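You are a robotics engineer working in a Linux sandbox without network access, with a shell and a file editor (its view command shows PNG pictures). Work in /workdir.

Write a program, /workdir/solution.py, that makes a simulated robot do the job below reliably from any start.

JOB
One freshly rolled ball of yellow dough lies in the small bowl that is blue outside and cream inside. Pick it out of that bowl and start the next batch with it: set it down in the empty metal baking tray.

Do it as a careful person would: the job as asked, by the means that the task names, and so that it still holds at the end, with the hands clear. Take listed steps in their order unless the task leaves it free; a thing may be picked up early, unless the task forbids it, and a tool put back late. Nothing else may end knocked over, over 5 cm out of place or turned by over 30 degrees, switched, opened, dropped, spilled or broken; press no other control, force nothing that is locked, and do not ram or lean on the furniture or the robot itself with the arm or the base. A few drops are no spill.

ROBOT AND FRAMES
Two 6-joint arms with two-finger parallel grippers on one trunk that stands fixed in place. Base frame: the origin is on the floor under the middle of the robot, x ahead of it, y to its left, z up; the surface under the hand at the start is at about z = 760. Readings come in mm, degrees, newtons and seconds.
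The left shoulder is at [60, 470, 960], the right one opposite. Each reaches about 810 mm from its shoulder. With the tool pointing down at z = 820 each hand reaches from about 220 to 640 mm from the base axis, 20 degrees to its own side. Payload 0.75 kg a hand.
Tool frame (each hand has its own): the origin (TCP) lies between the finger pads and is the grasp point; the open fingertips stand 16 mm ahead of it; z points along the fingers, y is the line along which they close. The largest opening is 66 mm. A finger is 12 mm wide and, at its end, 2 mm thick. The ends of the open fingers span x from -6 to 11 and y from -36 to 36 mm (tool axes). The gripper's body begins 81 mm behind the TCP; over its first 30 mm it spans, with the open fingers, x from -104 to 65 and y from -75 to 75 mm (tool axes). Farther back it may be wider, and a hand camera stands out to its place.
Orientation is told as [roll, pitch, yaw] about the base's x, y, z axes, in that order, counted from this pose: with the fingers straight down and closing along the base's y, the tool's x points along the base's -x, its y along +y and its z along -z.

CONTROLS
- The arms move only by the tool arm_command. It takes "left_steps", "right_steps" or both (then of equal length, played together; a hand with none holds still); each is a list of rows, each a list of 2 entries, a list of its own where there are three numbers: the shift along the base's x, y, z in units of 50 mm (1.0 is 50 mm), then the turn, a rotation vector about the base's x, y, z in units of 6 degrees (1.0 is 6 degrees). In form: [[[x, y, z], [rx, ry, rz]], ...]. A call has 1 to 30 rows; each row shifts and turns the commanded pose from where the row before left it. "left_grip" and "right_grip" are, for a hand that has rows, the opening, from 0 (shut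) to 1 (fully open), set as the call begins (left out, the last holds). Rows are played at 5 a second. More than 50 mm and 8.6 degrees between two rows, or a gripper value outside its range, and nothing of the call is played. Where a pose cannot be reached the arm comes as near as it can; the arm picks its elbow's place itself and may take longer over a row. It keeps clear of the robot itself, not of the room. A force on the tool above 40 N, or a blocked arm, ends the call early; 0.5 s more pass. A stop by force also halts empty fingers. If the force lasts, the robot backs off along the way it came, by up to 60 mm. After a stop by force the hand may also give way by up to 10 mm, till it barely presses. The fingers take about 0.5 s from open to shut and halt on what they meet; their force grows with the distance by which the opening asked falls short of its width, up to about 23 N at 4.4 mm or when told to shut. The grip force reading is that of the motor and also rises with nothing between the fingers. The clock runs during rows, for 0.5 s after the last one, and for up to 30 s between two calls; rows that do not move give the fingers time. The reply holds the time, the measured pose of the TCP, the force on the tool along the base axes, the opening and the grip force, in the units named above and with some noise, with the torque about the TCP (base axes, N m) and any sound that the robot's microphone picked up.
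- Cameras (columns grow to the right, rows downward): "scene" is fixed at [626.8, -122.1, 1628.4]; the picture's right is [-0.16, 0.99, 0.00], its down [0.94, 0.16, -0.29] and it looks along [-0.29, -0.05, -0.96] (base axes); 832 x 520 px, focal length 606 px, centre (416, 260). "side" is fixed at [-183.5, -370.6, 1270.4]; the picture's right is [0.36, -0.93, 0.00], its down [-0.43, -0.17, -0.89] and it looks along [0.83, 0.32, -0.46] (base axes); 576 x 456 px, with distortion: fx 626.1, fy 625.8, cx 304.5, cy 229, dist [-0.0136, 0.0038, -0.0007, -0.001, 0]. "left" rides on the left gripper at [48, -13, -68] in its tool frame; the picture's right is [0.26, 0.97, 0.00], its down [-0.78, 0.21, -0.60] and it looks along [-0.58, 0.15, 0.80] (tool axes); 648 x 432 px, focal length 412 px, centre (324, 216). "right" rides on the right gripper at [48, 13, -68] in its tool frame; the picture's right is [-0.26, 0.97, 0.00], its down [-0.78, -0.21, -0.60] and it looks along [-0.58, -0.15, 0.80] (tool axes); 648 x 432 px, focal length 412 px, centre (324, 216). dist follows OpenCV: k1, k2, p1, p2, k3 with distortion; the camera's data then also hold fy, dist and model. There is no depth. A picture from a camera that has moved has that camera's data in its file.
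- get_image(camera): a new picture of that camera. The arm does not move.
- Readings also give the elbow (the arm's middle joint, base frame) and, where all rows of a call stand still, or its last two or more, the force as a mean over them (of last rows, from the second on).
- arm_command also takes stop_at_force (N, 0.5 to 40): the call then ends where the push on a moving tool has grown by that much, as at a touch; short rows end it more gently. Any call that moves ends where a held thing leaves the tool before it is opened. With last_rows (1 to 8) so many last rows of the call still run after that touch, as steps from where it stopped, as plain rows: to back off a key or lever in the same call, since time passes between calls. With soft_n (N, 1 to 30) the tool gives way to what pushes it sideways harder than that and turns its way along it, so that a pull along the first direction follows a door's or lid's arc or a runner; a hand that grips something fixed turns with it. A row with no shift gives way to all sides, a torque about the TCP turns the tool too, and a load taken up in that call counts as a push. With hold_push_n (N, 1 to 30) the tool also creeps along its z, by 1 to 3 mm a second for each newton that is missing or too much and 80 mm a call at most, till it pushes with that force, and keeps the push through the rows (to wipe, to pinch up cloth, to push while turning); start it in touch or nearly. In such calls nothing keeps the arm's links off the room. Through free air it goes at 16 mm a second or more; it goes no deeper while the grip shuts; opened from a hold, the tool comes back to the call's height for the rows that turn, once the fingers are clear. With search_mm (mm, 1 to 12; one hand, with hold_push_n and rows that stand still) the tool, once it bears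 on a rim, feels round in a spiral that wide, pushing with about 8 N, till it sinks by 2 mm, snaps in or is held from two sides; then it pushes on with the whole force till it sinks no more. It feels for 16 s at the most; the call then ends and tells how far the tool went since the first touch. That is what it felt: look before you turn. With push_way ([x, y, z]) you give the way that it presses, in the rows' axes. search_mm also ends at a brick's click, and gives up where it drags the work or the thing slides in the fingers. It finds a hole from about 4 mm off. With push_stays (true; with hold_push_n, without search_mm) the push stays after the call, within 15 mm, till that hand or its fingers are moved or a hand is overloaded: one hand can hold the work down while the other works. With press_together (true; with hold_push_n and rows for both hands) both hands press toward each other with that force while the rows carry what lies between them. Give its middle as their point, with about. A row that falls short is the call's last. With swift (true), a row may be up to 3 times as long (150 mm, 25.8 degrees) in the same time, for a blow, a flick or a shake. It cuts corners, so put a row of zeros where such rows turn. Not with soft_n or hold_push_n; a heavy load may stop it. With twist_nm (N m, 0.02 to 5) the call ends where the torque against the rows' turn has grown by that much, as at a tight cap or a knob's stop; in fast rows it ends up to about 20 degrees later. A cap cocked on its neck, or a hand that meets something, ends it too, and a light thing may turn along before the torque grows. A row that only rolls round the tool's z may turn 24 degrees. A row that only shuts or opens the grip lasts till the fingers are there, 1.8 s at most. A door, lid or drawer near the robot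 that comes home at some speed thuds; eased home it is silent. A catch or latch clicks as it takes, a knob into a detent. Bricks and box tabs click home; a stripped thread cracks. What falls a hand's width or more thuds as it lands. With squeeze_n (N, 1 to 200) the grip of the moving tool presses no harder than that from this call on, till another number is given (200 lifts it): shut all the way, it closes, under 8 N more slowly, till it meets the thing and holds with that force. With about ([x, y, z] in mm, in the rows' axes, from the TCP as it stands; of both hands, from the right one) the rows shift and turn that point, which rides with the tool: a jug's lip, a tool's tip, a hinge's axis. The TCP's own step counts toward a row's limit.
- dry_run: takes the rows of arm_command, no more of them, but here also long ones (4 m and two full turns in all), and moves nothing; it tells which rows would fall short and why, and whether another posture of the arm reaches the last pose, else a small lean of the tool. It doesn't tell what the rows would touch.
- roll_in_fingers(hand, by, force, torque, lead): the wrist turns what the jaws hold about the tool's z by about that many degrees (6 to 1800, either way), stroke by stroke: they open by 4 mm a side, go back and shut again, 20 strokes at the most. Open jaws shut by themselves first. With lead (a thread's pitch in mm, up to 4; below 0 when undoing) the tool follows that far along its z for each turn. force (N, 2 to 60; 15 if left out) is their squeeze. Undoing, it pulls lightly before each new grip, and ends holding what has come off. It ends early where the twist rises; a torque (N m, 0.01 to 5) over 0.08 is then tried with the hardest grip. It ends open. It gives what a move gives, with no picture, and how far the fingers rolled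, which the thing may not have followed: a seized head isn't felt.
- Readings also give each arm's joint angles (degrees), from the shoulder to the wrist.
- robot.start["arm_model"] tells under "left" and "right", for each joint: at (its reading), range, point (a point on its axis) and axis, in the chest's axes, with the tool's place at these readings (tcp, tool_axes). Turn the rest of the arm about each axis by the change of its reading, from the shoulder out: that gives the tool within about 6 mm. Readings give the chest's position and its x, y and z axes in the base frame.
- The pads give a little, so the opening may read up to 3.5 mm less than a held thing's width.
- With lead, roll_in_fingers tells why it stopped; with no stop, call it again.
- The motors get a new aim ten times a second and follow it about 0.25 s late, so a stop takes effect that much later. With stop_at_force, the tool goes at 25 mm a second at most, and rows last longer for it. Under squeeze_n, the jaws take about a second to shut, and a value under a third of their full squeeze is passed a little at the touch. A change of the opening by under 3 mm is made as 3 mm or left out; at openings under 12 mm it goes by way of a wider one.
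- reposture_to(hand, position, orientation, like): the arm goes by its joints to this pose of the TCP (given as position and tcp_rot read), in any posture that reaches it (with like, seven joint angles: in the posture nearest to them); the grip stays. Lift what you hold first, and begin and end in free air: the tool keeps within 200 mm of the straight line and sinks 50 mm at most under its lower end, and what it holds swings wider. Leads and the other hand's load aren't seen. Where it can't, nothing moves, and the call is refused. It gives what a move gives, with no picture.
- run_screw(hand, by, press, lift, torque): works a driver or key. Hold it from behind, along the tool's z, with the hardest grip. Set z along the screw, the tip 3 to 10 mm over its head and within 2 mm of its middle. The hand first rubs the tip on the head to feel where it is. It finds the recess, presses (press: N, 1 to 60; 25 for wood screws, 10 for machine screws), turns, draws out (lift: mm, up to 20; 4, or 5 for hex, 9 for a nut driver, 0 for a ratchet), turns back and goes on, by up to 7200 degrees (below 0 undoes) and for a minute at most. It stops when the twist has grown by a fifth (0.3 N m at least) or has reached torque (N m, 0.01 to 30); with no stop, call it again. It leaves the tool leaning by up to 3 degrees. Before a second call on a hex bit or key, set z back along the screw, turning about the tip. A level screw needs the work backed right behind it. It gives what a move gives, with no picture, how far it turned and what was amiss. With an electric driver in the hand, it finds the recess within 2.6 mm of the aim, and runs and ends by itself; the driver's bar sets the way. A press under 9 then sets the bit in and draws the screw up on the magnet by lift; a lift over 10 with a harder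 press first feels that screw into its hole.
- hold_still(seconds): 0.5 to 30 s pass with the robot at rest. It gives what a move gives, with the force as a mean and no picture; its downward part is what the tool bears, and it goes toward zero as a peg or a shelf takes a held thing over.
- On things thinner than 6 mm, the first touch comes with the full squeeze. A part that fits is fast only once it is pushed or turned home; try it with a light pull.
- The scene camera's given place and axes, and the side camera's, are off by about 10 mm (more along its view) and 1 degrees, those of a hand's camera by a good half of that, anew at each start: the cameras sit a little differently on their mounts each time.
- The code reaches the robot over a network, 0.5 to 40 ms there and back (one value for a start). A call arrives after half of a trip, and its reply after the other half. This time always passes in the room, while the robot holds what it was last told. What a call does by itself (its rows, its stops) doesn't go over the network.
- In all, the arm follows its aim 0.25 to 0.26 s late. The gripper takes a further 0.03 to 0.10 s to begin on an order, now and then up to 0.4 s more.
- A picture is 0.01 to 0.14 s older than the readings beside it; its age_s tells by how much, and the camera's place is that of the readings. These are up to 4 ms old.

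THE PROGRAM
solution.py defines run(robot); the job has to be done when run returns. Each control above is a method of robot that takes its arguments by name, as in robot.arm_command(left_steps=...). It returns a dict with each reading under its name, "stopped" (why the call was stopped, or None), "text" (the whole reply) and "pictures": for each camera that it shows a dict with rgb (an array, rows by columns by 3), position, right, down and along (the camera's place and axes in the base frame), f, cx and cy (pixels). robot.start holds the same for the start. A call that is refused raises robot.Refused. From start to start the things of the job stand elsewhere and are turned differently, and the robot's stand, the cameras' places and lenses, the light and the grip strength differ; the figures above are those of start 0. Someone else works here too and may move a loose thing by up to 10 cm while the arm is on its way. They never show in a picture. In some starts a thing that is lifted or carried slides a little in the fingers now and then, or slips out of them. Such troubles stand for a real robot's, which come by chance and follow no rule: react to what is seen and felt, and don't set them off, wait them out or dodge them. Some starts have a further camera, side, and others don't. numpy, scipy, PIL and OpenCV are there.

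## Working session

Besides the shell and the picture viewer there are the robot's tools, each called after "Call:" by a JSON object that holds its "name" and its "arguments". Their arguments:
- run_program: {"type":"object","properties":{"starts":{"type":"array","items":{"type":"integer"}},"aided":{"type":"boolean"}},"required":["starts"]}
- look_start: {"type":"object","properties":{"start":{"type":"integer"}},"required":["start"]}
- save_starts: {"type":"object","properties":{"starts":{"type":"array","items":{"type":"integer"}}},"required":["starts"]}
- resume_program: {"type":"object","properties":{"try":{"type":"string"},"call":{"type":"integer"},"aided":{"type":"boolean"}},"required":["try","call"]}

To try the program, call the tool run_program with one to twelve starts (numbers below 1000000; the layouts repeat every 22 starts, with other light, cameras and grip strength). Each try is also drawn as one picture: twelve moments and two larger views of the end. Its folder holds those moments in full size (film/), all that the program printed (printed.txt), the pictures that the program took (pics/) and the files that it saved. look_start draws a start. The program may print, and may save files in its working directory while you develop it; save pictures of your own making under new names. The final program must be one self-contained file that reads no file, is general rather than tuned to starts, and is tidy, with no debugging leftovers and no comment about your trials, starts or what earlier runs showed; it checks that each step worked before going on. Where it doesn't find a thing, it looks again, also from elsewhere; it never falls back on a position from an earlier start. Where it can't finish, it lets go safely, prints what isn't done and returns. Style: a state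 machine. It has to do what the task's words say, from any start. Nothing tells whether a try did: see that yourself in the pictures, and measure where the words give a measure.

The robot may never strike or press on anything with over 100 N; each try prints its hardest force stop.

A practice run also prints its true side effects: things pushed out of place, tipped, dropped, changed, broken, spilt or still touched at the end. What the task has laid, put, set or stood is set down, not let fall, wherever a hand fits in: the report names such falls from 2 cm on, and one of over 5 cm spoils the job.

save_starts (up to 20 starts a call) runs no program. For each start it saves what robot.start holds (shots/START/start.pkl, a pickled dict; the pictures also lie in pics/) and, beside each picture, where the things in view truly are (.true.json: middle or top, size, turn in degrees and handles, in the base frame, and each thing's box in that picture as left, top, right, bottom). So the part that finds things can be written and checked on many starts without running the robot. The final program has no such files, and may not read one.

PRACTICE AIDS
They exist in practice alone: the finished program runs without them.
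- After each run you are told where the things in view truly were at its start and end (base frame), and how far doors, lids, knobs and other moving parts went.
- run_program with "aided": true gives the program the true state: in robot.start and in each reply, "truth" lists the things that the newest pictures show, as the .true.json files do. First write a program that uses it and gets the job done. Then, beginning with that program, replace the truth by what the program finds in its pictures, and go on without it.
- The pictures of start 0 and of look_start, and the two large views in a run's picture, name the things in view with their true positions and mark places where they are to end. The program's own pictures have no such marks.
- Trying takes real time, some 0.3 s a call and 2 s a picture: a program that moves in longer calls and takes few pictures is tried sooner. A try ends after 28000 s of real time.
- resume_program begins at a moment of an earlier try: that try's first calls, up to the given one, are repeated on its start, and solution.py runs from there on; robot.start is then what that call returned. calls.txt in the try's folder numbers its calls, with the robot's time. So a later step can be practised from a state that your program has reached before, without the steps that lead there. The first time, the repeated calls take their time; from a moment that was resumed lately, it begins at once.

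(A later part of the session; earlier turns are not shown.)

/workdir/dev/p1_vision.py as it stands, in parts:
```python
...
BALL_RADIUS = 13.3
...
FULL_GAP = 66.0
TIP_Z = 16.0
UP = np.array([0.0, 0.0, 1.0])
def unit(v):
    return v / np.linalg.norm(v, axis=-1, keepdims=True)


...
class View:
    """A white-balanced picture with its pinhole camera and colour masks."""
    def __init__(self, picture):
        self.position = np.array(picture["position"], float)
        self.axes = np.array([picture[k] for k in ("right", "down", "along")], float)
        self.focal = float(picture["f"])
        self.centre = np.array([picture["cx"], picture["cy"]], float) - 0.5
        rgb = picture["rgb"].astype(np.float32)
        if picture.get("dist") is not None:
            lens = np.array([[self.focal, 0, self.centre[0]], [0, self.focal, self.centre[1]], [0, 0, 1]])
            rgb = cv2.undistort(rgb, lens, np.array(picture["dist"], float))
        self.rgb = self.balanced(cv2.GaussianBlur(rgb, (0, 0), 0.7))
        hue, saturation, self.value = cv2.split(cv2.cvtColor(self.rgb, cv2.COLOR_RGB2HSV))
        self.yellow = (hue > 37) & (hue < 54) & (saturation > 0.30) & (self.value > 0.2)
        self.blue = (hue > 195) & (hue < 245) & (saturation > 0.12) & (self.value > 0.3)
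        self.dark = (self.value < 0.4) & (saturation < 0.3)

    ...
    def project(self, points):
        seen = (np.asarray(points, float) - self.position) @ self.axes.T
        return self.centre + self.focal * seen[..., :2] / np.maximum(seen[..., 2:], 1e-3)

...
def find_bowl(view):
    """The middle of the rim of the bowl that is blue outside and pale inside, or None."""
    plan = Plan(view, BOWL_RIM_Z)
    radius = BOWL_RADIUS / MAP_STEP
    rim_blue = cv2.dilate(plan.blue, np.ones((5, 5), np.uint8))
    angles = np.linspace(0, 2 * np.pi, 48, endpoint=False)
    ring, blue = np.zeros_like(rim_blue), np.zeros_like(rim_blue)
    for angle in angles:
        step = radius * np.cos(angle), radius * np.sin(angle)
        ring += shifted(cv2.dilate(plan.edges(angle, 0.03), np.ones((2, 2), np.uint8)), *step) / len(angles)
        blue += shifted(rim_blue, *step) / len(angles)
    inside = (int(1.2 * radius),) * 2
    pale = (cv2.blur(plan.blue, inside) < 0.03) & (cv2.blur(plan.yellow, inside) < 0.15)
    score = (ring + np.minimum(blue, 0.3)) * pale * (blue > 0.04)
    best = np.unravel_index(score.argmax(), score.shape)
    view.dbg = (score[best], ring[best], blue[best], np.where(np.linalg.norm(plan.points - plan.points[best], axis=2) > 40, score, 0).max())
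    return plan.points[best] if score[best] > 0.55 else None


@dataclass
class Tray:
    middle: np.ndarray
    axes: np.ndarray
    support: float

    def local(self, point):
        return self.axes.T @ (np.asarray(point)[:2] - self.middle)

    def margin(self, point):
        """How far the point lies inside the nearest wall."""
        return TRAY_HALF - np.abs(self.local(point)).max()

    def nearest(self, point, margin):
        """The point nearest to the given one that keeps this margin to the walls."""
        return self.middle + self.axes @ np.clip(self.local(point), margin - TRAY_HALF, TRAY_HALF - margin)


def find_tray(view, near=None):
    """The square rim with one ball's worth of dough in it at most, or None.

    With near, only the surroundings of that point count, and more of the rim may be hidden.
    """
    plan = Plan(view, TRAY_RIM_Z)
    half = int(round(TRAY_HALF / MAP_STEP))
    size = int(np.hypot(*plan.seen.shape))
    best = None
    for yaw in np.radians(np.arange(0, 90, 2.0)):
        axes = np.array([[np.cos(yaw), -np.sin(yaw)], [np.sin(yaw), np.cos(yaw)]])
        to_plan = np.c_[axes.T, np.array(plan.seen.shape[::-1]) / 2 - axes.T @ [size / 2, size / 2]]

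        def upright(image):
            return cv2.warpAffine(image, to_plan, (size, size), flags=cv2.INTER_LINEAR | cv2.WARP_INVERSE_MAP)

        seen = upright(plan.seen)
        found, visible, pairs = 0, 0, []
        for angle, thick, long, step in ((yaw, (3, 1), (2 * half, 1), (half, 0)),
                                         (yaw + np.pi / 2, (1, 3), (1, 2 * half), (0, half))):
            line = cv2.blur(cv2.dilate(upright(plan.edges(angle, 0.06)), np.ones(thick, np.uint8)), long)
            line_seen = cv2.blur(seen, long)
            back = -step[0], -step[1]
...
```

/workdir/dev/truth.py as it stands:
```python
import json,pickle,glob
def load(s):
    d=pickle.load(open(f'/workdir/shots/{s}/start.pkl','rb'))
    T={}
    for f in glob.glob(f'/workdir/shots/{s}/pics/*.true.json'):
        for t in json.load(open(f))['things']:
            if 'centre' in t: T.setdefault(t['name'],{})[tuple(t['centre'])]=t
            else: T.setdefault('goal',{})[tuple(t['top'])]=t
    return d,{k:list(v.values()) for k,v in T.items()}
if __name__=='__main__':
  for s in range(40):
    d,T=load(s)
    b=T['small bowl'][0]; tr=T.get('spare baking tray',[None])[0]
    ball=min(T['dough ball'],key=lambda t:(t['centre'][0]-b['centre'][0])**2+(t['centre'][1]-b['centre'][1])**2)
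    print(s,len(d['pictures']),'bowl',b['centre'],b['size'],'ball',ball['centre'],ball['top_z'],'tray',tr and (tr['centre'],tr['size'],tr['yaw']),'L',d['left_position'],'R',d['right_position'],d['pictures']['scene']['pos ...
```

View /workdir/dev/m1.png

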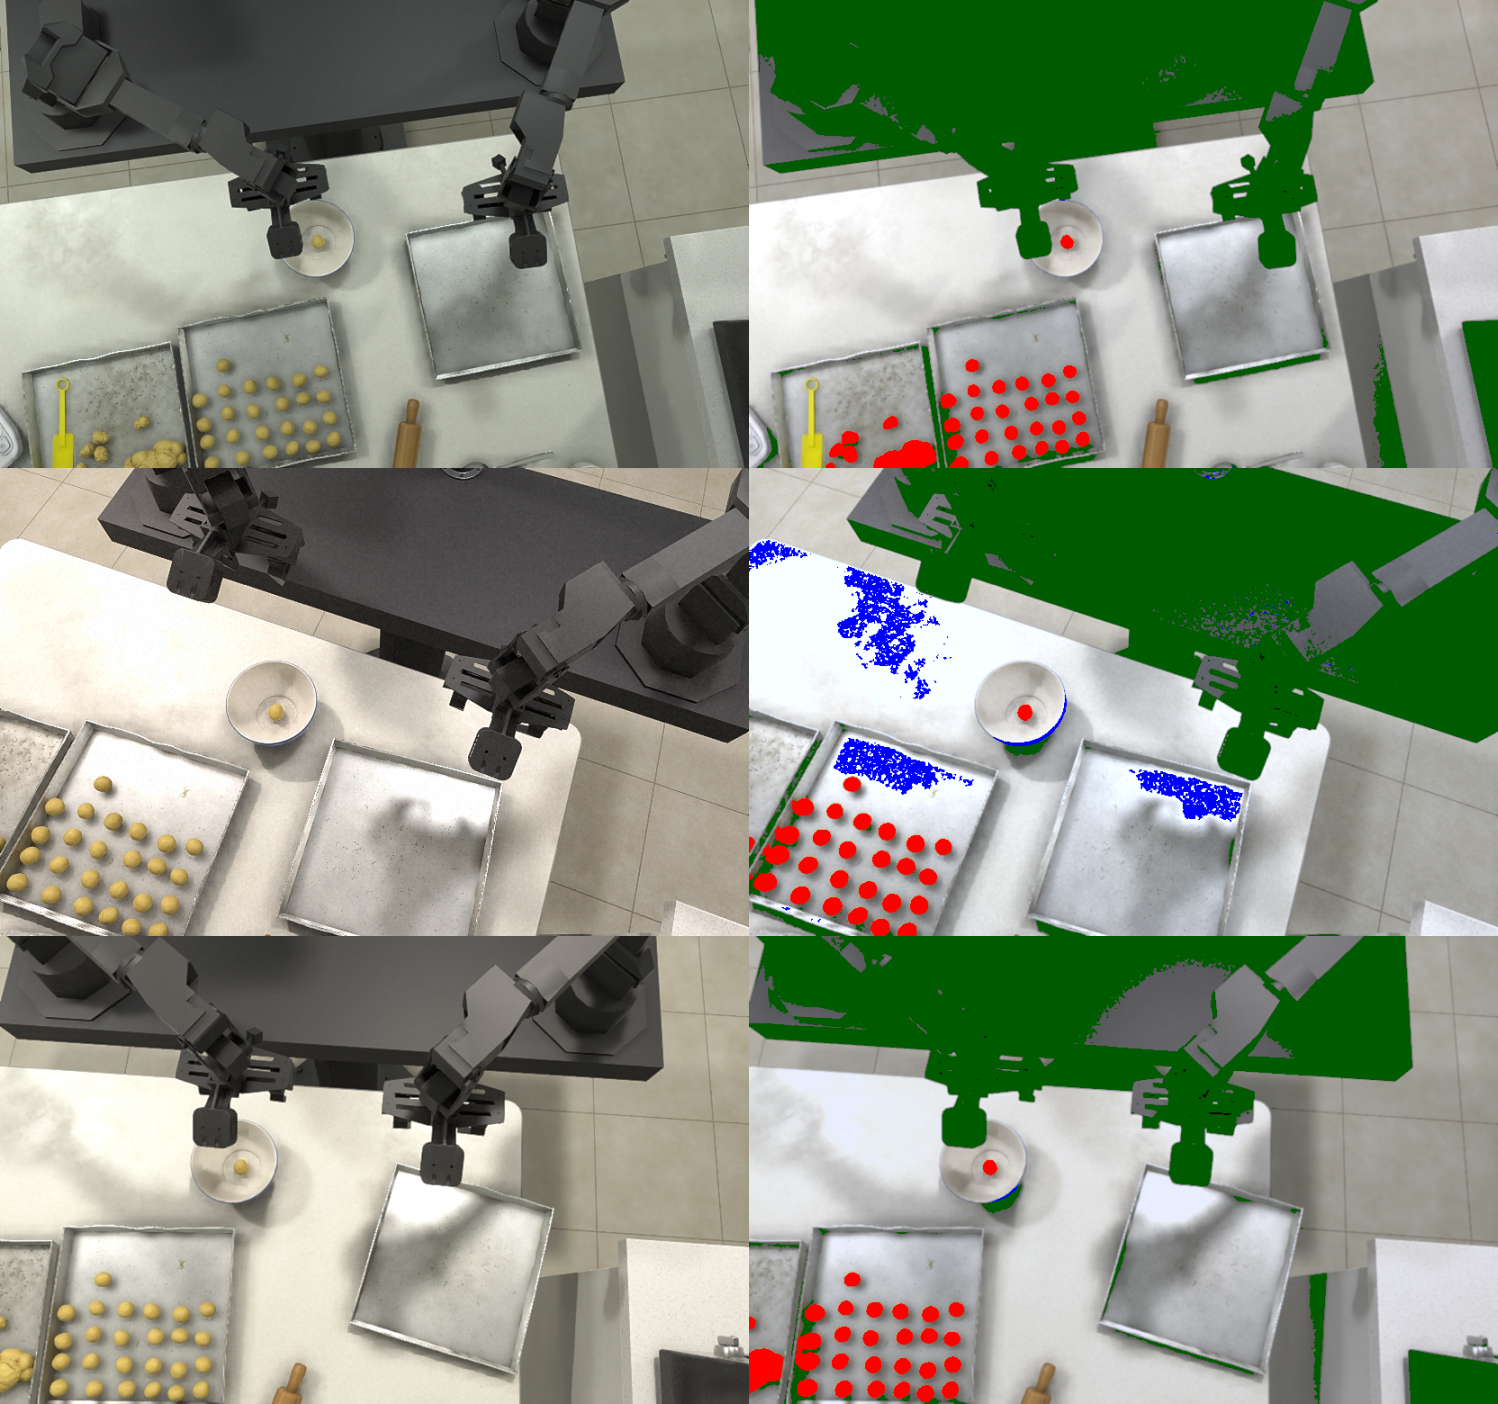

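```bash
cd /workdir; python3 - <<'E'
s=open('dev/p1_vision.py').read()
s=s.replace("(saturation > 0.12) & (self.value > 0.3)\n","(saturation > 0.12) & (self.value > 0.3) & (self.value < 0.85)\n")
s=s.replace('''    pale = (cv2.blur(plan.blue, inside) < 0.03) & (cv2.blur(plan.yellow, inside) < 0.15)
    score = (ring + np.minimum(blue, 0.3)) * pale * (blue > 0.04)
''','''    pale = (cv2.blur(plan.blue, inside) < 0.03) & (cv2.blur(plan.yellow, inside) < 0.15)
    score = (ring + np.minimum(blue, 0.25)) * pale
''').replace("score[best] > 0.55 else","score[best] > 0.65 else")
s+='''

@dataclass
class Ball:
    """A ball's outline, seen from origin along ray; share is how much of the outline shows."""
    origin: np.ndarray
    ray: np.ndarray
    sine: float
    share: float

    def centre(self, radius=BALL_RADIUS):
        return self.origin + self.ray * radius / self.sine


def fit_outline(view, pixels):
    """The cone of rays that touches most of the outline's pixels."""
    rays = view.rays(pixels)
    picks = np.random.default_rng(0).integers(len(rays), size=(200, 3))
    cones = np.linalg.pinv(rays[picks]).sum(axis=2)
    cones = cones[np.linalg.norm(cones, axis=1) > 1.00001]
    if not len(cones):
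        return None
    spread = np.sqrt((cones ** 2).sum(axis=1) - 1)
    off = np.abs(rays @ cones.T - 1) / spread
    band = 0.07 * min(np.median(spread), 0.2) + 0.7 / view.focal
    fits = off[:, (off < band).sum(axis=0).argmax()] < band
    for _ in range(4):
        if fits.sum() < 8:
            return None
        cone = np.linalg.lstsq(rays[fits], np.ones(fits.sum()), rcond=None)[0]
        if cone @ cone <= 1.00001:
            return None
        fits = np.abs(rays @ cone - 1) / np.sqrt(cone @ cone - 1) < 1.5 * band
    around = pixels[fits] - view.project(view.position + cone)
    sectors = np.unique(np.floor(np.arctan2(around[:, 1], around[:, 0]) / (2 * np.pi) * 18))
    return Ball(view.position, unit(cone), float(np.sqrt(1 - 1 / (cone @ cone))), len(sectors) / 18)


def find_balls(view, smallest=60):
    """The round yellow things in a picture; edges against the robot or the frame are left out."""
    yellow = cv2.morphologyEx(view.yellow.astype(np.uint8), cv2.MORPH_OPEN, np.ones((3, 3), np.uint8))
    black = (view.value < 0.33) & ~view.yellow
    hidden = cv2.dilate(cv2.erode(black.astype(np.uint8), np.ones((3, 3), np.uint8)), np.ones((11, 11), np.uint8))
    hidden[:2] = hidden[-2:] = hidden[:, :2] = hidden[:, -2:] = 1
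    balls = []
    for contour in cv2.findContours(yellow, cv2.RETR_EXTERNAL, cv2.CHAIN_APPROX_NONE)[0]:
        pixels = contour[:, 0]
        pixels = pixels[hidden[pixels[:, 1], pixels[:, 0]] == 0]
        if cv2.contourArea(contour) >= smallest and len(pixels) >= 12:
            ball = fit_outline(view, pixels.astype(float))
            if ball and ball.share >= 0.3:
                balls.append(ball)
    return balls


def finger_outline(gap):
    """Pairs of points (tool frame) along the fingertips' outline, with the fingers' middles."""
    edges = []
    for side in (-1, 1):
        y = side * (gap / 2 - 0.8)
        near, far = np.array([9.4, y, TIP_Z]), np.array([0.0, y, TIP_Z])
        back = near + [0, side * 1.6, 0]
        body = np.array([3.0, y + side * 3, TIP_Z - 15])
        for start, way, length in ((back, [0.21, side * 0.40, -1], 16), (far, [-0.35, side * 0.09, -1], 20),
                                   (near, [-1, 0, 0], 9.4)):
            for part in np.linspace(0.1, 0.9, 8):
                point = start + part * length * np.array(way)
                edges.append([point, point + way, body])
    return np.array(edges)


def locate_camera(view, gap):
    """Where the hand camera truly sits in the tool frame, from its view of the fingertips, or None."""
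    outline = finger_outline(gap)
    shade = np.clip(view.value, 0.25, 0.6)
    place = view.position.copy()
    for reach, step, offset in ((18, 1.5, 6.0), (2.4, 0.4, 2.5), (0.6, 0.15, 1.2)):
        shifts = np.arange(-reach, reach + step / 2, step)
        places = place + np.stack(np.meshgrid(shifts, shifts, shifts), axis=-1).reshape(-1, 3)
        pixels = view.project(outline[None] - (places - view.position)[:, None, None]).astype(np.float32)
        on, normal = pixels[:, :, 0], unit(pixels[:, :, 1] - pixels[:, :, 0])[..., ::-1] * np.float32([1, -1])
        normal *= np.sign(((on - pixels[:, :, 2]) * normal).sum(axis=-1, keepdims=True))
        smooth = cv2.GaussianBlur(shade, (0, 0), offset / 2)
        contrast = (cv2.remap(smooth, on + offset * normal, None, cv2.INTER_LINEAR, borderMode=cv2.BORDER_REPLICATE)
                    - cv2.remap(smooth, on - offset * normal, None, cv2.INTER_LINEAR, borderMode=cv2.BORDER_REPLICATE))
        best = contrast.mean(axis=1).argmax()
        place = places[best]
    view.dbg = (contrast[best] > 0.05).mean(), contrast[best].mean()
    return place if (contrast[best] > 0.05).mean() > 0.8 else None
'''
open('dev/p1_vision.py','w').write(s)
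E
cat > dev/t_cal.py <<'E'
import sys,time,pickle; sys.path.insert(0,'dev')
from truth import load
from p1_vision import *
np.set_printoptions(precision=2,suppress=True,linewidth=200)
R0=np.diag([-1.,1,-1])
def nominal(h):
    sg=1 if h=='right' else -1
    C=np.array([47.7,12.6*sg,-67.5]);al=unit(np.array([-0.577,-0.153*sg,0.803]));rt=np.array([-0.256*sg,0.967,0]);rt=unit(rt-al*(al@rt))
    return C,np.array([rt,np.cross(al,rt),al])
if __name__=='__main__':
  for s in range(40):
    d,T=load(s);o=[]
    for h in('right','left'):
        v=View(d['pictures'][h]);v.position,v.axes=nominal(h);t0=time.time()
        c=locate_camera(v,66);o+=[None if c is None else c-v.position,np.array(v.dbg)]
        if h=='right' and c is not None:
            v.position=c;R=Rotation.from_euler('xyz',d[h+'_tcp_rot'],degrees=True).as_matrix()@R0;p=np.array(d[h+'_position'])
            B=np.array(T['small bowl'][0]['centre']);B[2]=778
            bs=find_balls(v);b=min(bs,key=lambda b:np.linalg.norm(p+R@b.centre()-B));e=p+R@b.centre()-B;sh=b.share
            rad=np.linalg.norm(B-(p+R@c))*b.sine
    v=View(d['pictures']['scene']);find_bowl(v)
    print(s,*o,e,'%.2f r %.2f'%(sh,rad),np.array(v.dbg))
E
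python3 dev/t_cal.py
```

```text
0 [-9.55 -6.95  9.4 ] [0.98 0.23] [-2.45  0.65  0.25] [0.94 0.23] [ 2.1   3.47 -7.23] 1.00 r 12.98 [1.18 0.93 0.34 0.56]
1 [ 5.45 -3.7  -9.35] [1.   0.26] [  3.15  -1.25 -12.45] [1.   0.27] [259.96 -72.75  -1.71] 0.89 r 9.07 [1.04 0.79 0.29 0.62]
2 [ 2.75 -3.65 -4.95] [1.   0.27] [ 1.1  -5.6  -6.55] [1.   0.23] [-12.37  16.23 -16.51] 1.00 r 12.88 [1.24 0.99 0.38 0.71]
3 [ 3.4 -7.1  0.7] [1.   0.22] [2.85 2.85 5.05] [0.88 0.18] [ 9.87  8.37 -7.47] 1.00 r 12.91 [0.92 0.67 0.42 0.49]
4 [-4.35 -3.15  1.5 ] [1.   0.26] [ 2.45 -2.6   3.8 ] [1.   0.24] [ 14.61 -26.69  -7.56] 1.00 r 12.55 [1.   0.75 0.35 0.59]
5 None [0.67 0.18] [-0.55 -5.6   0.7 ] [1.   0.25] [ 14.61 -26.69  -7.56] 1.00 r 12.55 [1.25 1.   0.38 0.58]
6 [6.   5.85 1.55] [0.85 0.21] None [0.67 0.15] [-4.69  6.   -4.77] 1.00 r 13.20 [1.04 0.81 0.24 0.54]
7 [ 6.25  2.85 -7.35] [1.   0.26] [-2.75 -1.25  1.25] [1.   0.24] [  9.02  -4.59 -18.66] 0.50 r 12.42 [1.25 1.   0.53 0.5 ]
8 [-3.8  3.4  1.8] [0.83 0.2 ] None [0.67 0.16] [  1.41  14.93 -18.17] 0.67 r 12.46 [1.17 0.92 0.25 0.54]
9 [ 0.15 -3.55  4.75] [1.   0.29] [-4.65  5.85  0.85] [1.   0.24] [20.02 -2.3  -8.27] 1.00 r 12.76 [1.2  0.95 0.34 0.66]
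10 [ 3.25  5.45 -0.65] [1.   0.26] [-0.1  -0.15 -8.6 ] [0.83 0.24] [  8.92  -4.1  -14.3 ] 0.83 r 12.64 [1.24 0.99 0.53 0.54]
11 [-2.45  5.15  3.2 ] [0.83 0.23] [  3.55   0.15 -12.  ] [0.98 0.24] [  0.82   9.72 -16.88] 1.00 r 12.77 [1.22 0.97 0.33 0.53]
12 [-3.95 -0.65  6.15] [1.   0.23] [-4.2  -2.15  4.8 ] [0.83 0.23] [ 27.49  -2.27 -15.06] 1.00 r 12.48 [1.23 0.98 0.36 0.52]
13 [-1.35 -5.35  9.55] [1.   0.24] [4.35 7.5  3.3 ] [1.  0.2] [258.21 -64.72  -3.69] 0.89 r 9.59 [0.99 0.82 0.16 0.6 ]
14 None [0.69 0.18] [ 0.15 -0.15  3.1 ] [1.   0.25] [258.21 -64.72  -3.69] 0.89 r 9.59 [1.21 0.96 0.44 0.54]
15 [ 3.15 -3.55  2.05] [0.83 0.21] [-2.6   5.15 10.25] [1.   0.25] [ 10.59  -9.63 -10.71] 1.00 r 12.82 [1.19 0.99 0.2  0.53]
16 [ 8.3  -0.55  5.4 ] [0.88 0.21] [-2.05  1.35  2.05] [1.   0.21] [-6.82  7.21 -5.03] 1.00 r 13.19 [0.87 0.62 0.49 0.55]
17 [ 2.3  -0.95  0.05] [0.83 0.23] [-2.85  1.9   5.  ] [1.   0.25] [ -6.8    0.45 -10.86] 1.00 r 13.00 [1.23 0.98 0.3  0.52]
18 [ 3.15 -2.6   3.1 ] [1.   0.28] [-0.85 -1.35  0.35] [1.   0.23] [-21.19  13.32 -13.22] 1.00 r 13.12 [1.24 0.99 0.3  0.71]
19 [-8.3  -2.6   4.35] [0.83 0.21] [-3.15  7.5   7.25] [1.   0.25] [-2.    0.21 -9.81] 1.00 r 12.94 [1.22 0.97 0.47 0.53]
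20 [ 7.75  2.6  -8.45] [1.   0.28] [ 0.4  -7.75  0.85] [0.85 0.19] [ 13.06  13.78 -14.77] 1.00 r 12.68 [1.23 0.98 0.38 0.62]
21 [-3.7   0.55  9.7 ] [0.96 0.22] [  4.35  -7.5  -10.5 ] [0.9 0.2] [ -3.28   0.35 -14.64] 1.00 r 12.83 [1.24 0.99 0.45 0.56]
22 [-4.1  -2.6   0.95] [1.   0.28] [-6.55  2.05 11.05] [0.98 0.25] [ 6.98  3.72 -8.47] 1.00 r 12.85 [1.22 0.97 0.32 0.55]
23 [ 5.45  0.65 -2.7 ] [1.   0.24] None [0.67 0.17] [262.71 -67.31  -6.33] 0.94 r 10.32 [1.24 0.99 0.45 0.56]
24 [ 3.4   1.1  -3.65] [1.   0.24] [ 8.2   3.15 -1.95] [1.   0.25] [ -9.39   8.36 -13.24] 1.00 r 12.97 [1.06 0.81 0.37 0.53]
25 [-0.55 -0.4   5.25] [0.83 0.22] None [0.79 0.17] [12.95 11.73 -7.83] 1.00 r 12.90 [1.24 0.99 0.36 0.65]
26 [ 4.9  -0.65  9.15] [0.92 0.19] [-1.9   5.75  5.45] [1.   0.26] [ 15.62 -31.77  -6.81] 1.00 r 12.43 [0.85 0.72 0.14 0.53]
27 [-5.15 -1.25  3.15] [0.96 0.24] [0.55 5.3  3.  ] [1.   0.21] [-7.19  4.96 -7.39] 1.00 r 13.14 [0.94 0.69 0.51 0.45]
28 [-8.05 -1.65  4.55] [1.   0.26] [-0.4  3.  10.5] [1.   0.24] [-7.03 11.41 -8.62] 1.00 r 13.00 [1.19 0.94 0.33 0.59]
29 [ 7.1  -2.3  -0.85] [0.98 0.22] [-0.15  4.1   0.  ] [1.   0.23] [  5.33  -6.6  -11.7 ] 0.50 r 12.69 [1.16 0.91 0.32 0.67]
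30 [ 3.7  2.6 -7.8] [1.   0.26] [-2.75  3.15  0.05] [1.   0.23] [ 128.88 -129.56  144.54] 0.56 r 15.67 [0.98 0.73 0.4  0.51]
31 [-2.15 -0.7   6.3 ] [0.83 0.21] [-0.25 -1.75  5.35] [1.   0.23] [19.19 -5.86 -6.45] 1.00 r 12.75 [0.73 0.7  0.03 0.53]
32 [ 4.25 -2.35 -4.1 ] [1.   0.28] [ 2.05 -6.4   2.45] [0.96 0.24] [ 14.84  -1.39 -19.01] 1.00 r 12.51 [1.24 0.99 0.41 0.53]
33 [-4.75 -1.75 -1.5 ] [0.83 0.2 ] [-1.65  1.5  10.  ] [0.98 0.2 ] [ 0.35  5.51 -6.72] 1.00 r 12.99 [1.18 0.93 0.53 0.53]
34 [ 3.7  -6.    2.05] [0.83 0.2 ] [ 3.25 -3.4  -2.2 ] [0.83 0.21] [17.18 -1.   -7.44] 1.00 r 12.75 [0.88 0.63 0.63 0.5 ]
35 [-1.5   2.05  8.2 ] [1.   0.26] [-10.1    4.65   5.2 ] [1.   0.24] [-0.9   7.5  -8.07] 1.00 r 12.95 [1.22 0.97 0.29 0.61]
36 [ 4.75 -6.4  -2.4 ] [1.   0.26] [-0.8   2.45 -7.8 ] [1.   0.22] [ -5.5   14.85 -15.44] 1.00 r 12.85 [1.02 0.77 0.44 0.54]
37 [ 2.15  6.25 -4.7 ] [1.   0.26] [ 4.9 -3.  -8.3] [1.   0.24] [ 22.52 -14.11 -17.85] 1.00 r 12.45 [1.15 0.9  0.57 0.55]
38 [ 2.75  3.4  -5.3 ] [1.   0.25] [ 5.75 -2.05 -1.4 ] [1.  0.2] [-6.8   8.11 -5.23] 1.00 r 13.20 [1.1  0.85 0.49 0.59]
39 [-0.4   3.25  3.  ] [0.98 0.27] [-1.5   1.75  7.65] [0.88 0.21] [ -7.91   1.56 -12.3 ] 1.00 r 12.98 [1.16 0.91 0.28 0.52]
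```

```bash
cd /workdir; python3 - <<'E'
s=open('dev/p1_vision.py').read()
a=s.index('def finger_outline');b=s.index('def locate_camera')
s=s[:a]+'''def finger_outline(gap):
    """Points on the fingertips' outline (tool frame), each with a second one further along it."""
    pairs = []
    for side in (-1, 1):
        y = side * (gap / 2 - 0.8)
        near, far = np.array([9.4, y, TIP_Z]), np.array([0.0, y, TIP_Z])
        back = near + [0, side * 1.6, 0]
        for start, end in ((back + 16 * np.array([0.21, side * 0.40, -1]), back), (near, far),
                           (far, far + 20 * np.array([-0.35, side * 0.09, -1]))):
            for part in np.linspace(0.1, 0.9, 8):
                point = start + part * (end - start)
                pairs.append([point, point - side * unit(end - start)])
    return np.array(pairs)


'''+s[b:]
s=s.replace('''        normal *= np.sign(((on - pixels[:, :, 2]) * normal).sum(axis=-1, keepdims=True))
''','')
open('dev/p1_vision.py','w').write(s)
E
python3 dev/t_cal.py | cut -c1-80
```

```text
0 [-9.55 -6.95  9.4 ] [0.98 0.23] [-2.45  0.65  0.25] [0.94 0.23] [ 2.1   3.47 -
1 [ 5.45 -3.7  -9.35] [1.   0.26] [  3.15  -1.25 -12.45] [1.   0.27] [259.96 -72
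2 [ 2.75 -3.65 -4.95] [1.   0.27] [ 1.1  -5.6  -6.55] [1.   0.23] [-12.37  16.23
3 [ 3.4 -7.1  0.7] [1.   0.22] [2.85 2.85 5.05] [0.88 0.18] [ 9.87  8.37 -7.47] 
4 [-4.35 -3.15  1.5 ] [1.   0.26] [ 2.45 -2.6   3.8 ] [1.   0.24] [ 14.61 -26.69
5 None [0.67 0.18] [-0.55 -5.6   0.7 ] [1.   0.25] [ 14.61 -26.69  -7.56] 1.00 r
6 [6.   5.85 1.55] [0.85 0.21] None [0.67 0.15] [-4.69  6.   -4.77] 1.00 r 13.20
7 [ 6.25  2.85 -7.35] [1.   0.26] [-2.75 -1.25  1.25] [1.   0.24] [  9.02  -4.59
8 [-3.8  3.4  1.8] [0.83 0.2 ] None [0.67 0.16] [  1.41  14.93 -18.17] 0.67 r 12
9 [ 0.15 -3.55  4.75] [1.   0.29] [-4.65  5.85  0.85] [1.   0.24] [20.02 -2.3  -
10 [ 3.25  5.45 -0.65] [1.   0.26] [-0.1  -0.15 -8.6 ] [0.83 0.24] [  8.92  -4.1
11 [-2.45  5.15  3.2 ] [0.83 0.23] [  3.55   0.15 -12.  ] [0.98 0.24] [  0.82   
12 [-3.95 -0.65  6.15] [1.   0.23] [-4.2  -2.15  4.8 ] [0.83 0.23] [ 27.49  -2.2
13 [-1.35 -5.35  9.55] [1.   0.24] [4.35 7.5  3.3 ] [1.  0.2] [258.21 -64.72  -3
14 None [0.69 0.18] [ 0.15 -0.15  3.1 ] [1.   0.25] [258.21 -64.72  -3.69] 0.89 
15 [ 3.15 -3.55  2.05] [0.83 0.21] [-2.6   5.15 10.25] [1.   0.25] [ 10.59  -9.6
16 [ 8.3  -0.55  5.4 ] [0.88 0.21] [-2.05  1.35  2.05] [1.   0.21] [-6.82  7.21 
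17 [ 2.3  -0.95  0.05] [0.83 0.23] [-2.85  1.9   5.  ] [1.   0.25] [ -6.8    0.4
18 [ 3.15 -2.6   3.1 ] [1.   0.28] [-0.85 -1.35  0.35] [1.   0.23] [-21.19  13.3
19 [-8.3  -2.6   4.35] [0.83 0.21] [-3.15  7.5   7.25] [1.   0.25] [-2.    0.21 
20 [ 7.75  2.6  -8.45] [1.   0.28] [ 0.4  -7.75  0.85] [0.85 0.19] [ 13.06  13.7
21 [-3.7   0.55  9.7 ] [0.96 0.22] [  4.35  -7.5  -10.5 ] [0.9 0.2] [ -3.28   0.
22 [-4.1  -2.6   0.95] [1.   0.28] [-6.55  2.05 11.05] [0.98 0.25] [ 6.98  3.72 
23 [ 5.45  0.65 -2.7 ] [1.   0.24] None [0.67 0.17] [262.71 -67.31  -6.33] 0.94 
24 [ 3.4   1.1  -3.65] [1.   0.24] [ 8.2   3.15 -1.95] [1.   0.25] [ -9.39   8.3
25 [-0.55 -0.4   5.25] [0.83 0.22] None [0.79 0.17] [12.95 11.73 -7.83] 1.00 r 1
26 [ 4.9  -0.65  9.15] [0.92 0.19] [-1.9   5.75  5.45] [1.   0.26] [ 15.62 -31.7
27 [-5.15 -1.25  3.15] [0.96 0.24] [0.55 5.3  3.  ] [1.   0.21] [-7.19  4.96 -7.
28 [-8.05 -1.65  4.55] [1.   0.26] [-0.4  3.  10.5] [1.   0.24] [-7.03 11.41 -8.
29 [ 7.1  -2.3  -0.85] [0.98 0.22] [-0.15  4.1   0.  ] [1.   0.23] [  5.33  -6.6
30 [ 3.7  2.6 -7.8] [1.   0.26] [-2.75  3.15  0.05] [1.   0.23] [ 128.88 -129.56
31 [-2.15 -0.7   6.3 ] [0.83 0.21] [-0.25 -1.75  5.35] [1.   0.23] [19.19 -5.86 
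32 [ 4.25 -2.35 -4.1 ] [1.   0.28] [ 2.05 -6.4   2.45] [0.96 0.24] [ 14.84  -1.3
33 [-4.75 -1.75 -1.5 ] [0.83 0.2 ] [-1.65  1.5  10.  ] [0.98 0.2 ] [ 0.35  5.51 
34 [ 3.7  -6.    2.05] [0.83 0.2 ] [ 3.25 -3.4  -2.2 ] [0.83 0.21] [17.18 -1.   
35 [-1.5   2.05  8.2 ] [1.   0.26] [-10.1    4.65   5.2 ] [1.   0.24] [-0.9   7.
36 [ 4.75 -6.4  -2.4 ] [1.   0.26] [-0.8   2.45 -7.8 ] [1.   0.22] [ -5.5   14.8
37 [ 2.15  6.25 -4.7 ] [1.   0.26] [ 4.9 -3.  -8.3] [1.   0.24] [ 22.52 -14.11 -
38 [ 2.75  3.4  -5.3 ] [1.   0.25] [ 5.75 -2.05 -1.4 ] [1.  0.2] [-6.8   8.11 -5
39 [-0.4   3.25  3.  ] [0.98 0.27] [-1.5   1.75  7.65] [0.88 0.21] [ -7.91   1.5
```

```bash
cd /workdir; python3 - <<'E'
s=open('dev/p1_vision.py').read()
a=s.index('def locate_camera')
s=s[:a]+'''def locate_camera(view, gap):
    """A hand camera's true place and axes in the tool frame, from its view of the fingertips, or None."""
    outline = finger_outline(gap)
    shade = np.clip(view.value, 0.15, 0.65)

    def traced(points):
        pixels = view.project(points).astype(np.float32)
        return pixels[..., 0, :], unit(pixels[..., 1, :] - pixels[..., 0, :])[..., ::-1] * np.float32([1, -1])

    def contrast(pixels, normals, width):
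        smooth = cv2.GaussianBlur(shade, (0, 0), width / 2)
        outside, inside = (cv2.remap(smooth, pixels + step * normals, None, cv2.INTER_LINEAR,
                                     borderMode=cv2.BORDER_REPLICATE) for step in (width, -width))
        return outside - inside

    def as_seen(error):
        return (outline - view.position - error[:3]) @ Rotation.from_rotvec(error[3:]).as_matrix() + view.position

    steps = np.arange(-19.5, 20, 1.5)
    shifts = np.stack(np.meshgrid(steps, steps, steps), axis=-1).reshape(-1, 3)
    error = np.r_[shifts[contrast(*traced(outline - shifts[:, None, None]), 6.0).mean(axis=1).argmax()], 0, 0, 0]
    for reach in (8.0, 4.0):
        pixels, normals = traced(as_seen(error))
        probes = pixels + np.arange(-reach, reach, 0.25, dtype=np.float32)[:, None, None] * normals
        edges = probes[contrast(probes, normals, 1.5).argmax(axis=0), np.arange(len(pixels))]

        def misfit(guess):
            return np.r_[((traced(as_seen(guess))[0] - edges) * normals).sum(axis=1), guess[3:] / np.radians(0.3)]

        fit = least_squares(misfit, error, loss="cauchy", diff_step=None, x_scale=[1] * 3 + [0.01] * 3,
                            jac=lambda guess: slopes(misfit, guess, [0.1] * 3 + [0.001] * 3))
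        error = fit.x
    view.dbg = (np.abs(fit.fun) < 1.5).mean(), fit.fun.std(), *np.degrees(error[3:])
    if (np.abs(fit.fun) < 1.5).mean() < 0.8:
        return None
    return view.position + error[:3], view.axes @ Rotation.from_rotvec(error[3:]).as_matrix().T
'''
s=s.replace('''        fit = least_squares(misfit, error, loss="cauchy", diff_step=None, x_scale=[1] * 3 + [0.01] * 3,
                            jac=lambda guess: slopes(misfit, guess, [0.1] * 3 + [0.001] * 3))
''','''        fit = least_squares(misfit, error, loss="cauchy", x_scale=[1] * 3 + [0.01] * 3)
''')
s=s.replace('''        pixels = view.project(points).astype(np.float32)
        return pixels[..., 0, :], unit(pixels[..., 1, :] - pixels[..., 0, :])[..., ::-1] * np.float32([1, -1])
''','''        pixels = view.project(points)
        return pixels[..., 0, :], unit(pixels[..., 1, :] - pixels[..., 0, :])[..., ::-1] * [1, -1]
''').replace('''cv2.remap(smooth, pixels + step * normals, None, cv2.INTER_LINEAR,''','''cv2.remap(smooth, np.float32(pixels + step * normals), None, cv2.INTER_LINEAR,''').replace(", 0.25, dtype=np.float32)",", 0.25)")
open('dev/p1_vision.py','w').write(s)
s=open('dev/t_cal.py').read()
s=s.replace("c-v.position,","c[0]-v.position,").replace("v.position=c;","v.position,v.axes=c;c=c[0];")
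s=s.replace("    v=View(d['pictures']['scene']);find_bowl(v)\n","").replace(",np.array(v.dbg))\n",",'%.2f'%(time.time()-t0))\n").replace("precision=2","precision=1")
open('dev/t_cal.py','w').write(s)
E
python3 dev/t_cal.py | head -24
```

```text
0 [-9.6 -6.9  9.4] [ 1.   0.5  0.1 -0.1 -0.2] [-2.8  0.4  0.2] [ 1.   0.4  0.1  0.1 -0.4] [ 2.3  3.1 -7.2] 1.00 r 12.98 0.19
1 [ 5.1 -3.7 -9.6] [ 1.   0.3  0.1  0.2 -0. ] [  3.   -1.4 -12.5] [ 1.   0.3  0.   0.1 -0.1] [259.3 -72.9  -2.6] 0.89 r 9.07 0.18
2 [ 2.7 -3.4 -4.9] [ 1.   0.3  0.1 -0.   0.2] [ 0.8 -5.7 -6.5] [ 1.   0.3  0.1  0.  -0.3] [-12.   15.7 -16.5] 1.00 r 12.87 0.19
3 [ 3.3 -6.6  0.7] [ 1.   0.3 -0.1  0.   0.5] [2.8 2.5 5.5] [ 1.   0.4  0.1 -0.1 -0.5] [ 9.7  8.  -7.6] 1.00 r 12.90 0.19
4 [-4.5 -3.   1.6] [ 1.   0.2  0.1  0.  -0. ] [ 2.4 -2.3  3.7] [ 1.   0.4 -0.   0.1  0.4] [ 14.7 -27.1  -7.5] 1.00 r 12.54 0.19
5 [ 1.6 -3.1 -1.8] [ 1.   0.7 -0.1  0.1  1.2] [-0.8 -5.8  0.6] [ 1.   0.3  0.   0.1 -0.3] [-7.   4.6 -9.1] 1.00 r 13.07 0.19
6 [5.4 6.1 0.9] [ 1.   0.5 -0.3  0.2  0.5] [ 3.8  2.3 -1.3] [ 1.   0.6 -0.3 -0.   1. ] [-5.3  6.7 -4.6] 1.00 r 13.22 0.19
7 [ 6.1  3.  -7.5] [ 1.   0.3  0.1  0.1 -0.1] [-2.5 -1.2  1.4] [ 1.   0.3 -0.  -0.2  0.2] [  8.7  -4.9 -18.7] 0.50 r 12.43 0.19
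8 [-4.   2.6  1.2] [ 1.   0.4 -0.7 -0.   0.3] [-2.1 -1.4 -4.5] [ 1.   0.6 -0.2  0.   1. ] [  2.   17.4 -16.7] 0.67 r 12.49 0.19
9 [ 0.  -3.3  4.7] [1.  0.4 0.1 0.1 0.1] [-4.7  5.7  0.8] [ 1.   0.4  0.1 -0.  -0.2] [19.8 -2.7 -8.3] 1.00 r 12.76 0.19
10 [ 3.2  5.5 -0.8] [ 1.   0.3  0.1  0.1 -0.2] [-0.5 -0.7 -8.8] [ 1.   0.4 -0.   0.1 -0.5] [  8.2  -4.1 -14.5] 0.83 r 12.64 0.18
11 [-2.7  5.7  3.1] [ 1.   0.4 -0.  -0.1  0.5] [  3.2  -0.2 -12.3] [ 1.   0.3  0.   0.1 -0.3] [  1.6   8.8 -16.6] 1.00 r 12.77 0.18
12 [-4.1 -0.3  6.1] [ 1.   0.4  0.  -0.   0.3] [-4.5 -2.7  4.7] [ 1.   0.4 -0.  -0.  -0.4] [ 27.8  -2.9 -15. ] 1.00 r 12.48 0.19
13 [-1.3 -5.7  9.6] [ 1.   0.4  0.  -0.  -0.3] [4.4 7.7 3.2] [ 1.   0.5  0.3  0.  -0.2] [258.2 -63.5  -3.6] 0.89 r 9.59 0.18
14 [-3.1 -3.  -1.1] [ 1.   0.5 -0.1 -0.   0.8] [0.1 0.1 2.8] [ 1.   0.4  0.2  0.1 -0. ] [ -8.5  12.4 -18.7] 1.00 r 12.92 0.18
15 [ 2.7 -2.5  1.8] [1.  0.5 0.1 0.1 0.7] [-2.6  5.  10.4] [ 1.   0.5 -0.1 -0.  -0. ] [ 10.9 -10.5 -10.7] 1.00 r 12.82 0.18
16 [ 8.1 -1.4  4.8] [ 1.   0.5 -0.8  0.1  0.1] [-2.2  1.4  2. ] [ 1.   0.5 -0.   0.1  0.1] [-6.9  9.9 -4.5] 1.00 r 13.21 0.18
17 [ 2.  -0.7 -0.2] [ 1.   0.4 -0.1  0.   0.5] [-2.9  1.8  5.2] [ 1.   0.3 -0.2 -0.   0.1] [ -6.6   0.5 -10.7] 1.00 r 13.00 0.18
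18 [ 3.2 -2.4  3.3] [ 1.   0.3  0.  -0.1  0.1] [-0.8 -0.6  0. ] [1.  0.4 0.5 0.  0. ] [-20.7  13.2 -13.2] 1.00 r 13.11 0.24
19 [-8.6 -2.5  4.2] [ 1.   0.4 -0.1  0.1  0.4] [-3.2  7.4  7.2] [ 1.   0.4 -0.   0.1 -0.1] [-2.3  0.7 -9.8] 1.00 r 12.94 0.18
20 [ 7.5  2.8 -8.6] [ 1.   0.3 -0.1  0.1  0.2] [ 0.4 -7.   0.6] [1.  0.5 0.  0.  0.7] [ 12.7  13.7 -15. ] 1.00 r 12.68 0.19
21 [-3.7  0.6  9.6] [ 1.   0.6  0.2 -0.  -0.2] [  4.3  -7.1 -10.6] [ 1.   0.4 -0.1  0.1  0.5] [ -3.   -0.1 -14.4] 1.00 r 12.83 0.19
22 [-4.3 -2.5  0.9] [ 1.   0.2 -0.   0.1  0. ] [-6.5  1.8 11. ] [ 1.   0.5 -0.1 -0.   0. ] [ 6.7  3.8 -8.7] 1.00 r 12.85 0.18
23 [ 5.4  0.5 -2.9] [ 1.   0.3 -0.1  0.1 -0. ] [-3.6  1.4  6.6] [ 1.   0.5  0.7 -0.  -0.5] [262.3 -66.8  -6.5] 0.94 r 10.33 0.27
```

```bash
cd /workdir; cat > dev/p2_hand.py <<'E'


# ---------------------------------------------------------------- hands

FINGERS_DOWN = np.diag([-1.0, 1.0, -1.0])
STILL = [[0, 0, 0], [0, 0, 0]]


class Hand:
    """One arm with its gripper and camera."""

    def __init__(self, robot, side):
        self.robot, self.side = robot, side
        self.read(robot.start)
        model = robot.start["arm_model"][side]
        shoulder, elbow, wrist = (np.array(model["point"][i]) for i in (1, 3, 5))
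        self.shoulder = np.array(robot.start["chest position"]) + shoulder @ np.array(robot.start["chest axes"])
        self.arm_length = np.linalg.norm(elbow - shoulder) + np.linalg.norm(wrist - elbow)
        self.hand_length = np.linalg.norm(np.array(model["tcp"]) - wrist)
        stated = View(robot.start["pictures"][side])
        self.camera = self.to_tool(stated.position), stated.axes @ self.rotation
        self.calibrated = False

    def read(self, reply):
        self.position = np.array(reply[self.side + "_position"], float)
        self.rotation = Rotation.from_euler("xyz", reply[self.side + "_tcp_rot"], degrees=True).as_matrix() @ FINGERS_DOWN
        self.gap = reply[self.side + "_finger_gap"]
        self.reply = reply

    def to_tool(self, point):
        return (np.asarray(point) - self.position) @ self.rotation

    def to_base(self, point):
        return self.position + self.rotation @ point

    def command(self, rows, **options):
        reply = self.robot.arm_command(**{self.side + "_steps": rows}, **options)
        self.read(reply)
        return reply["stopped"]

    def move(self, position, rotation=None, pace=30.0, **options):
        """Go straight to the pose, easing in and out, by up to pace mm a row."""
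        shift = np.asarray(position, float) - self.position
        spin = np.zeros(3) if rotation is None else Rotation.from_matrix(rotation @ self.rotation.T).as_rotvec(degrees=True)
        count = int(np.ceil(1.3 * max(np.linalg.norm(shift) / pace, np.linalg.norm(spin) / 7.0, 0.1)))
        shares = np.sqrt(np.sin(np.pi * (np.arange(count) + 0.5) / count))
        rows = [[(shift * share / 50).tolist(), (spin * share / 6).tolist()] for share in shares / shares.sum()]
        for first in range(0, count, 30):
            stopped = self.command(rows[first:first + 30], **options)
            if stopped:
                return stopped
        return None

    def grip(self, gap, squeeze=200, rows=4):
        self.command([STILL] * rows, squeeze_n=squeeze, **{self.side + "_grip": gap / FULL_GAP})

    def look(self):
        """A picture of the hand's camera, with its geometry in the tool frame."""
        self.img = self.robot.get_image(camera=self.side)
        view = View(self.img["pictures"][self.side])
        view.position, view.axes = self.camera
        return view
E
cat > dev/x1.py <<'E'

def run(robot):
    import pickle
    np.set_printoptions(precision=1,suppress=True,linewidth=200)
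    h=Hand(robot,'right');log=[]
    v=View(robot.start['pictures']['right']);v.position,v.axes=h.camera
    h.camera=locate_camera(v,66)
    def tb(r,ref):
        b=[np.array(t['centre']) for t in r['truth'] if t['name']=='dough ball']
        return min(b,key=lambda c:np.linalg.norm(c-ref)) if b else None
    bowl=[t for t in robot.start['truth'] if t['name']=='small bowl'][0]
    B=tb(robot.start,bowl['centre']);G=np.array([3.5,0,8.])
    def st(tag): 
        r=h.reply;print(tag,r['t'],h.position,np.array(r['right_tcp_rot']),'F',np.array(r['right_contact_force']),'gap',h.gap,r['right_grip_force'],r['stopped'])
    def see():
        nonlocal B
        v=h.look();bs=find_balls(v,400);T=tb(h.img,B)
        b=min(bs,key=lambda b:np.linalg.norm(h.to_base(b.centre())-B))
        c=b.centre(12.8);B=h.to_base(c)
        print('   see',c,'share %.2f'%b.share,'base',B,'truth',T)
        log.append((h.position,h.rotation,b.origin,b.ray,b.sine,b.share,T))
        return c
    h.move(B+[-25,0,130],FINGERS_DOWN,right_grip=50/66);st('hover')
    for i in range(3): h.command([STILL]);st('still')
    see()
    for up in (70,30,12):
        h.move(B-h.rotation@G+UP*up,pace=15);st('up%d'%up);see()
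    for i in range(4):
        h.move(B-h.rotation@G,pace=8);st('at');c=see()
        if np.linalg.norm(c-G)<1.5:break
    h.grip(0,4,8);st('grip');print(h.reply['text'][-300:]);see()
    h.move(h.position+UP*15,pace=8);st('lift');see()
    h.move(h.position+UP*70,pace=15);st('lift');B=h.to_base(G);see()
    h.move(h.position+[-20,130,0],pace=25);st('carry');B=h.to_base(G);see()
    h.move(h.position+[20,-130,0],pace=25);st('carry');B=h.to_base(G);see()
    h.move(h.position-UP*80,pace=12);st('down');B=h.to_base(G);see()
    h.grip(45);st('open');see()
    h.move(h.position+UP*120);robot.get_image(camera='scene')
    pickle.dump(log,open('log.pkl','wb'))
E
cat dev/p1_vision.py dev/p2_hand.py dev/x1.py > solution.py
```

```text
(no output)
```

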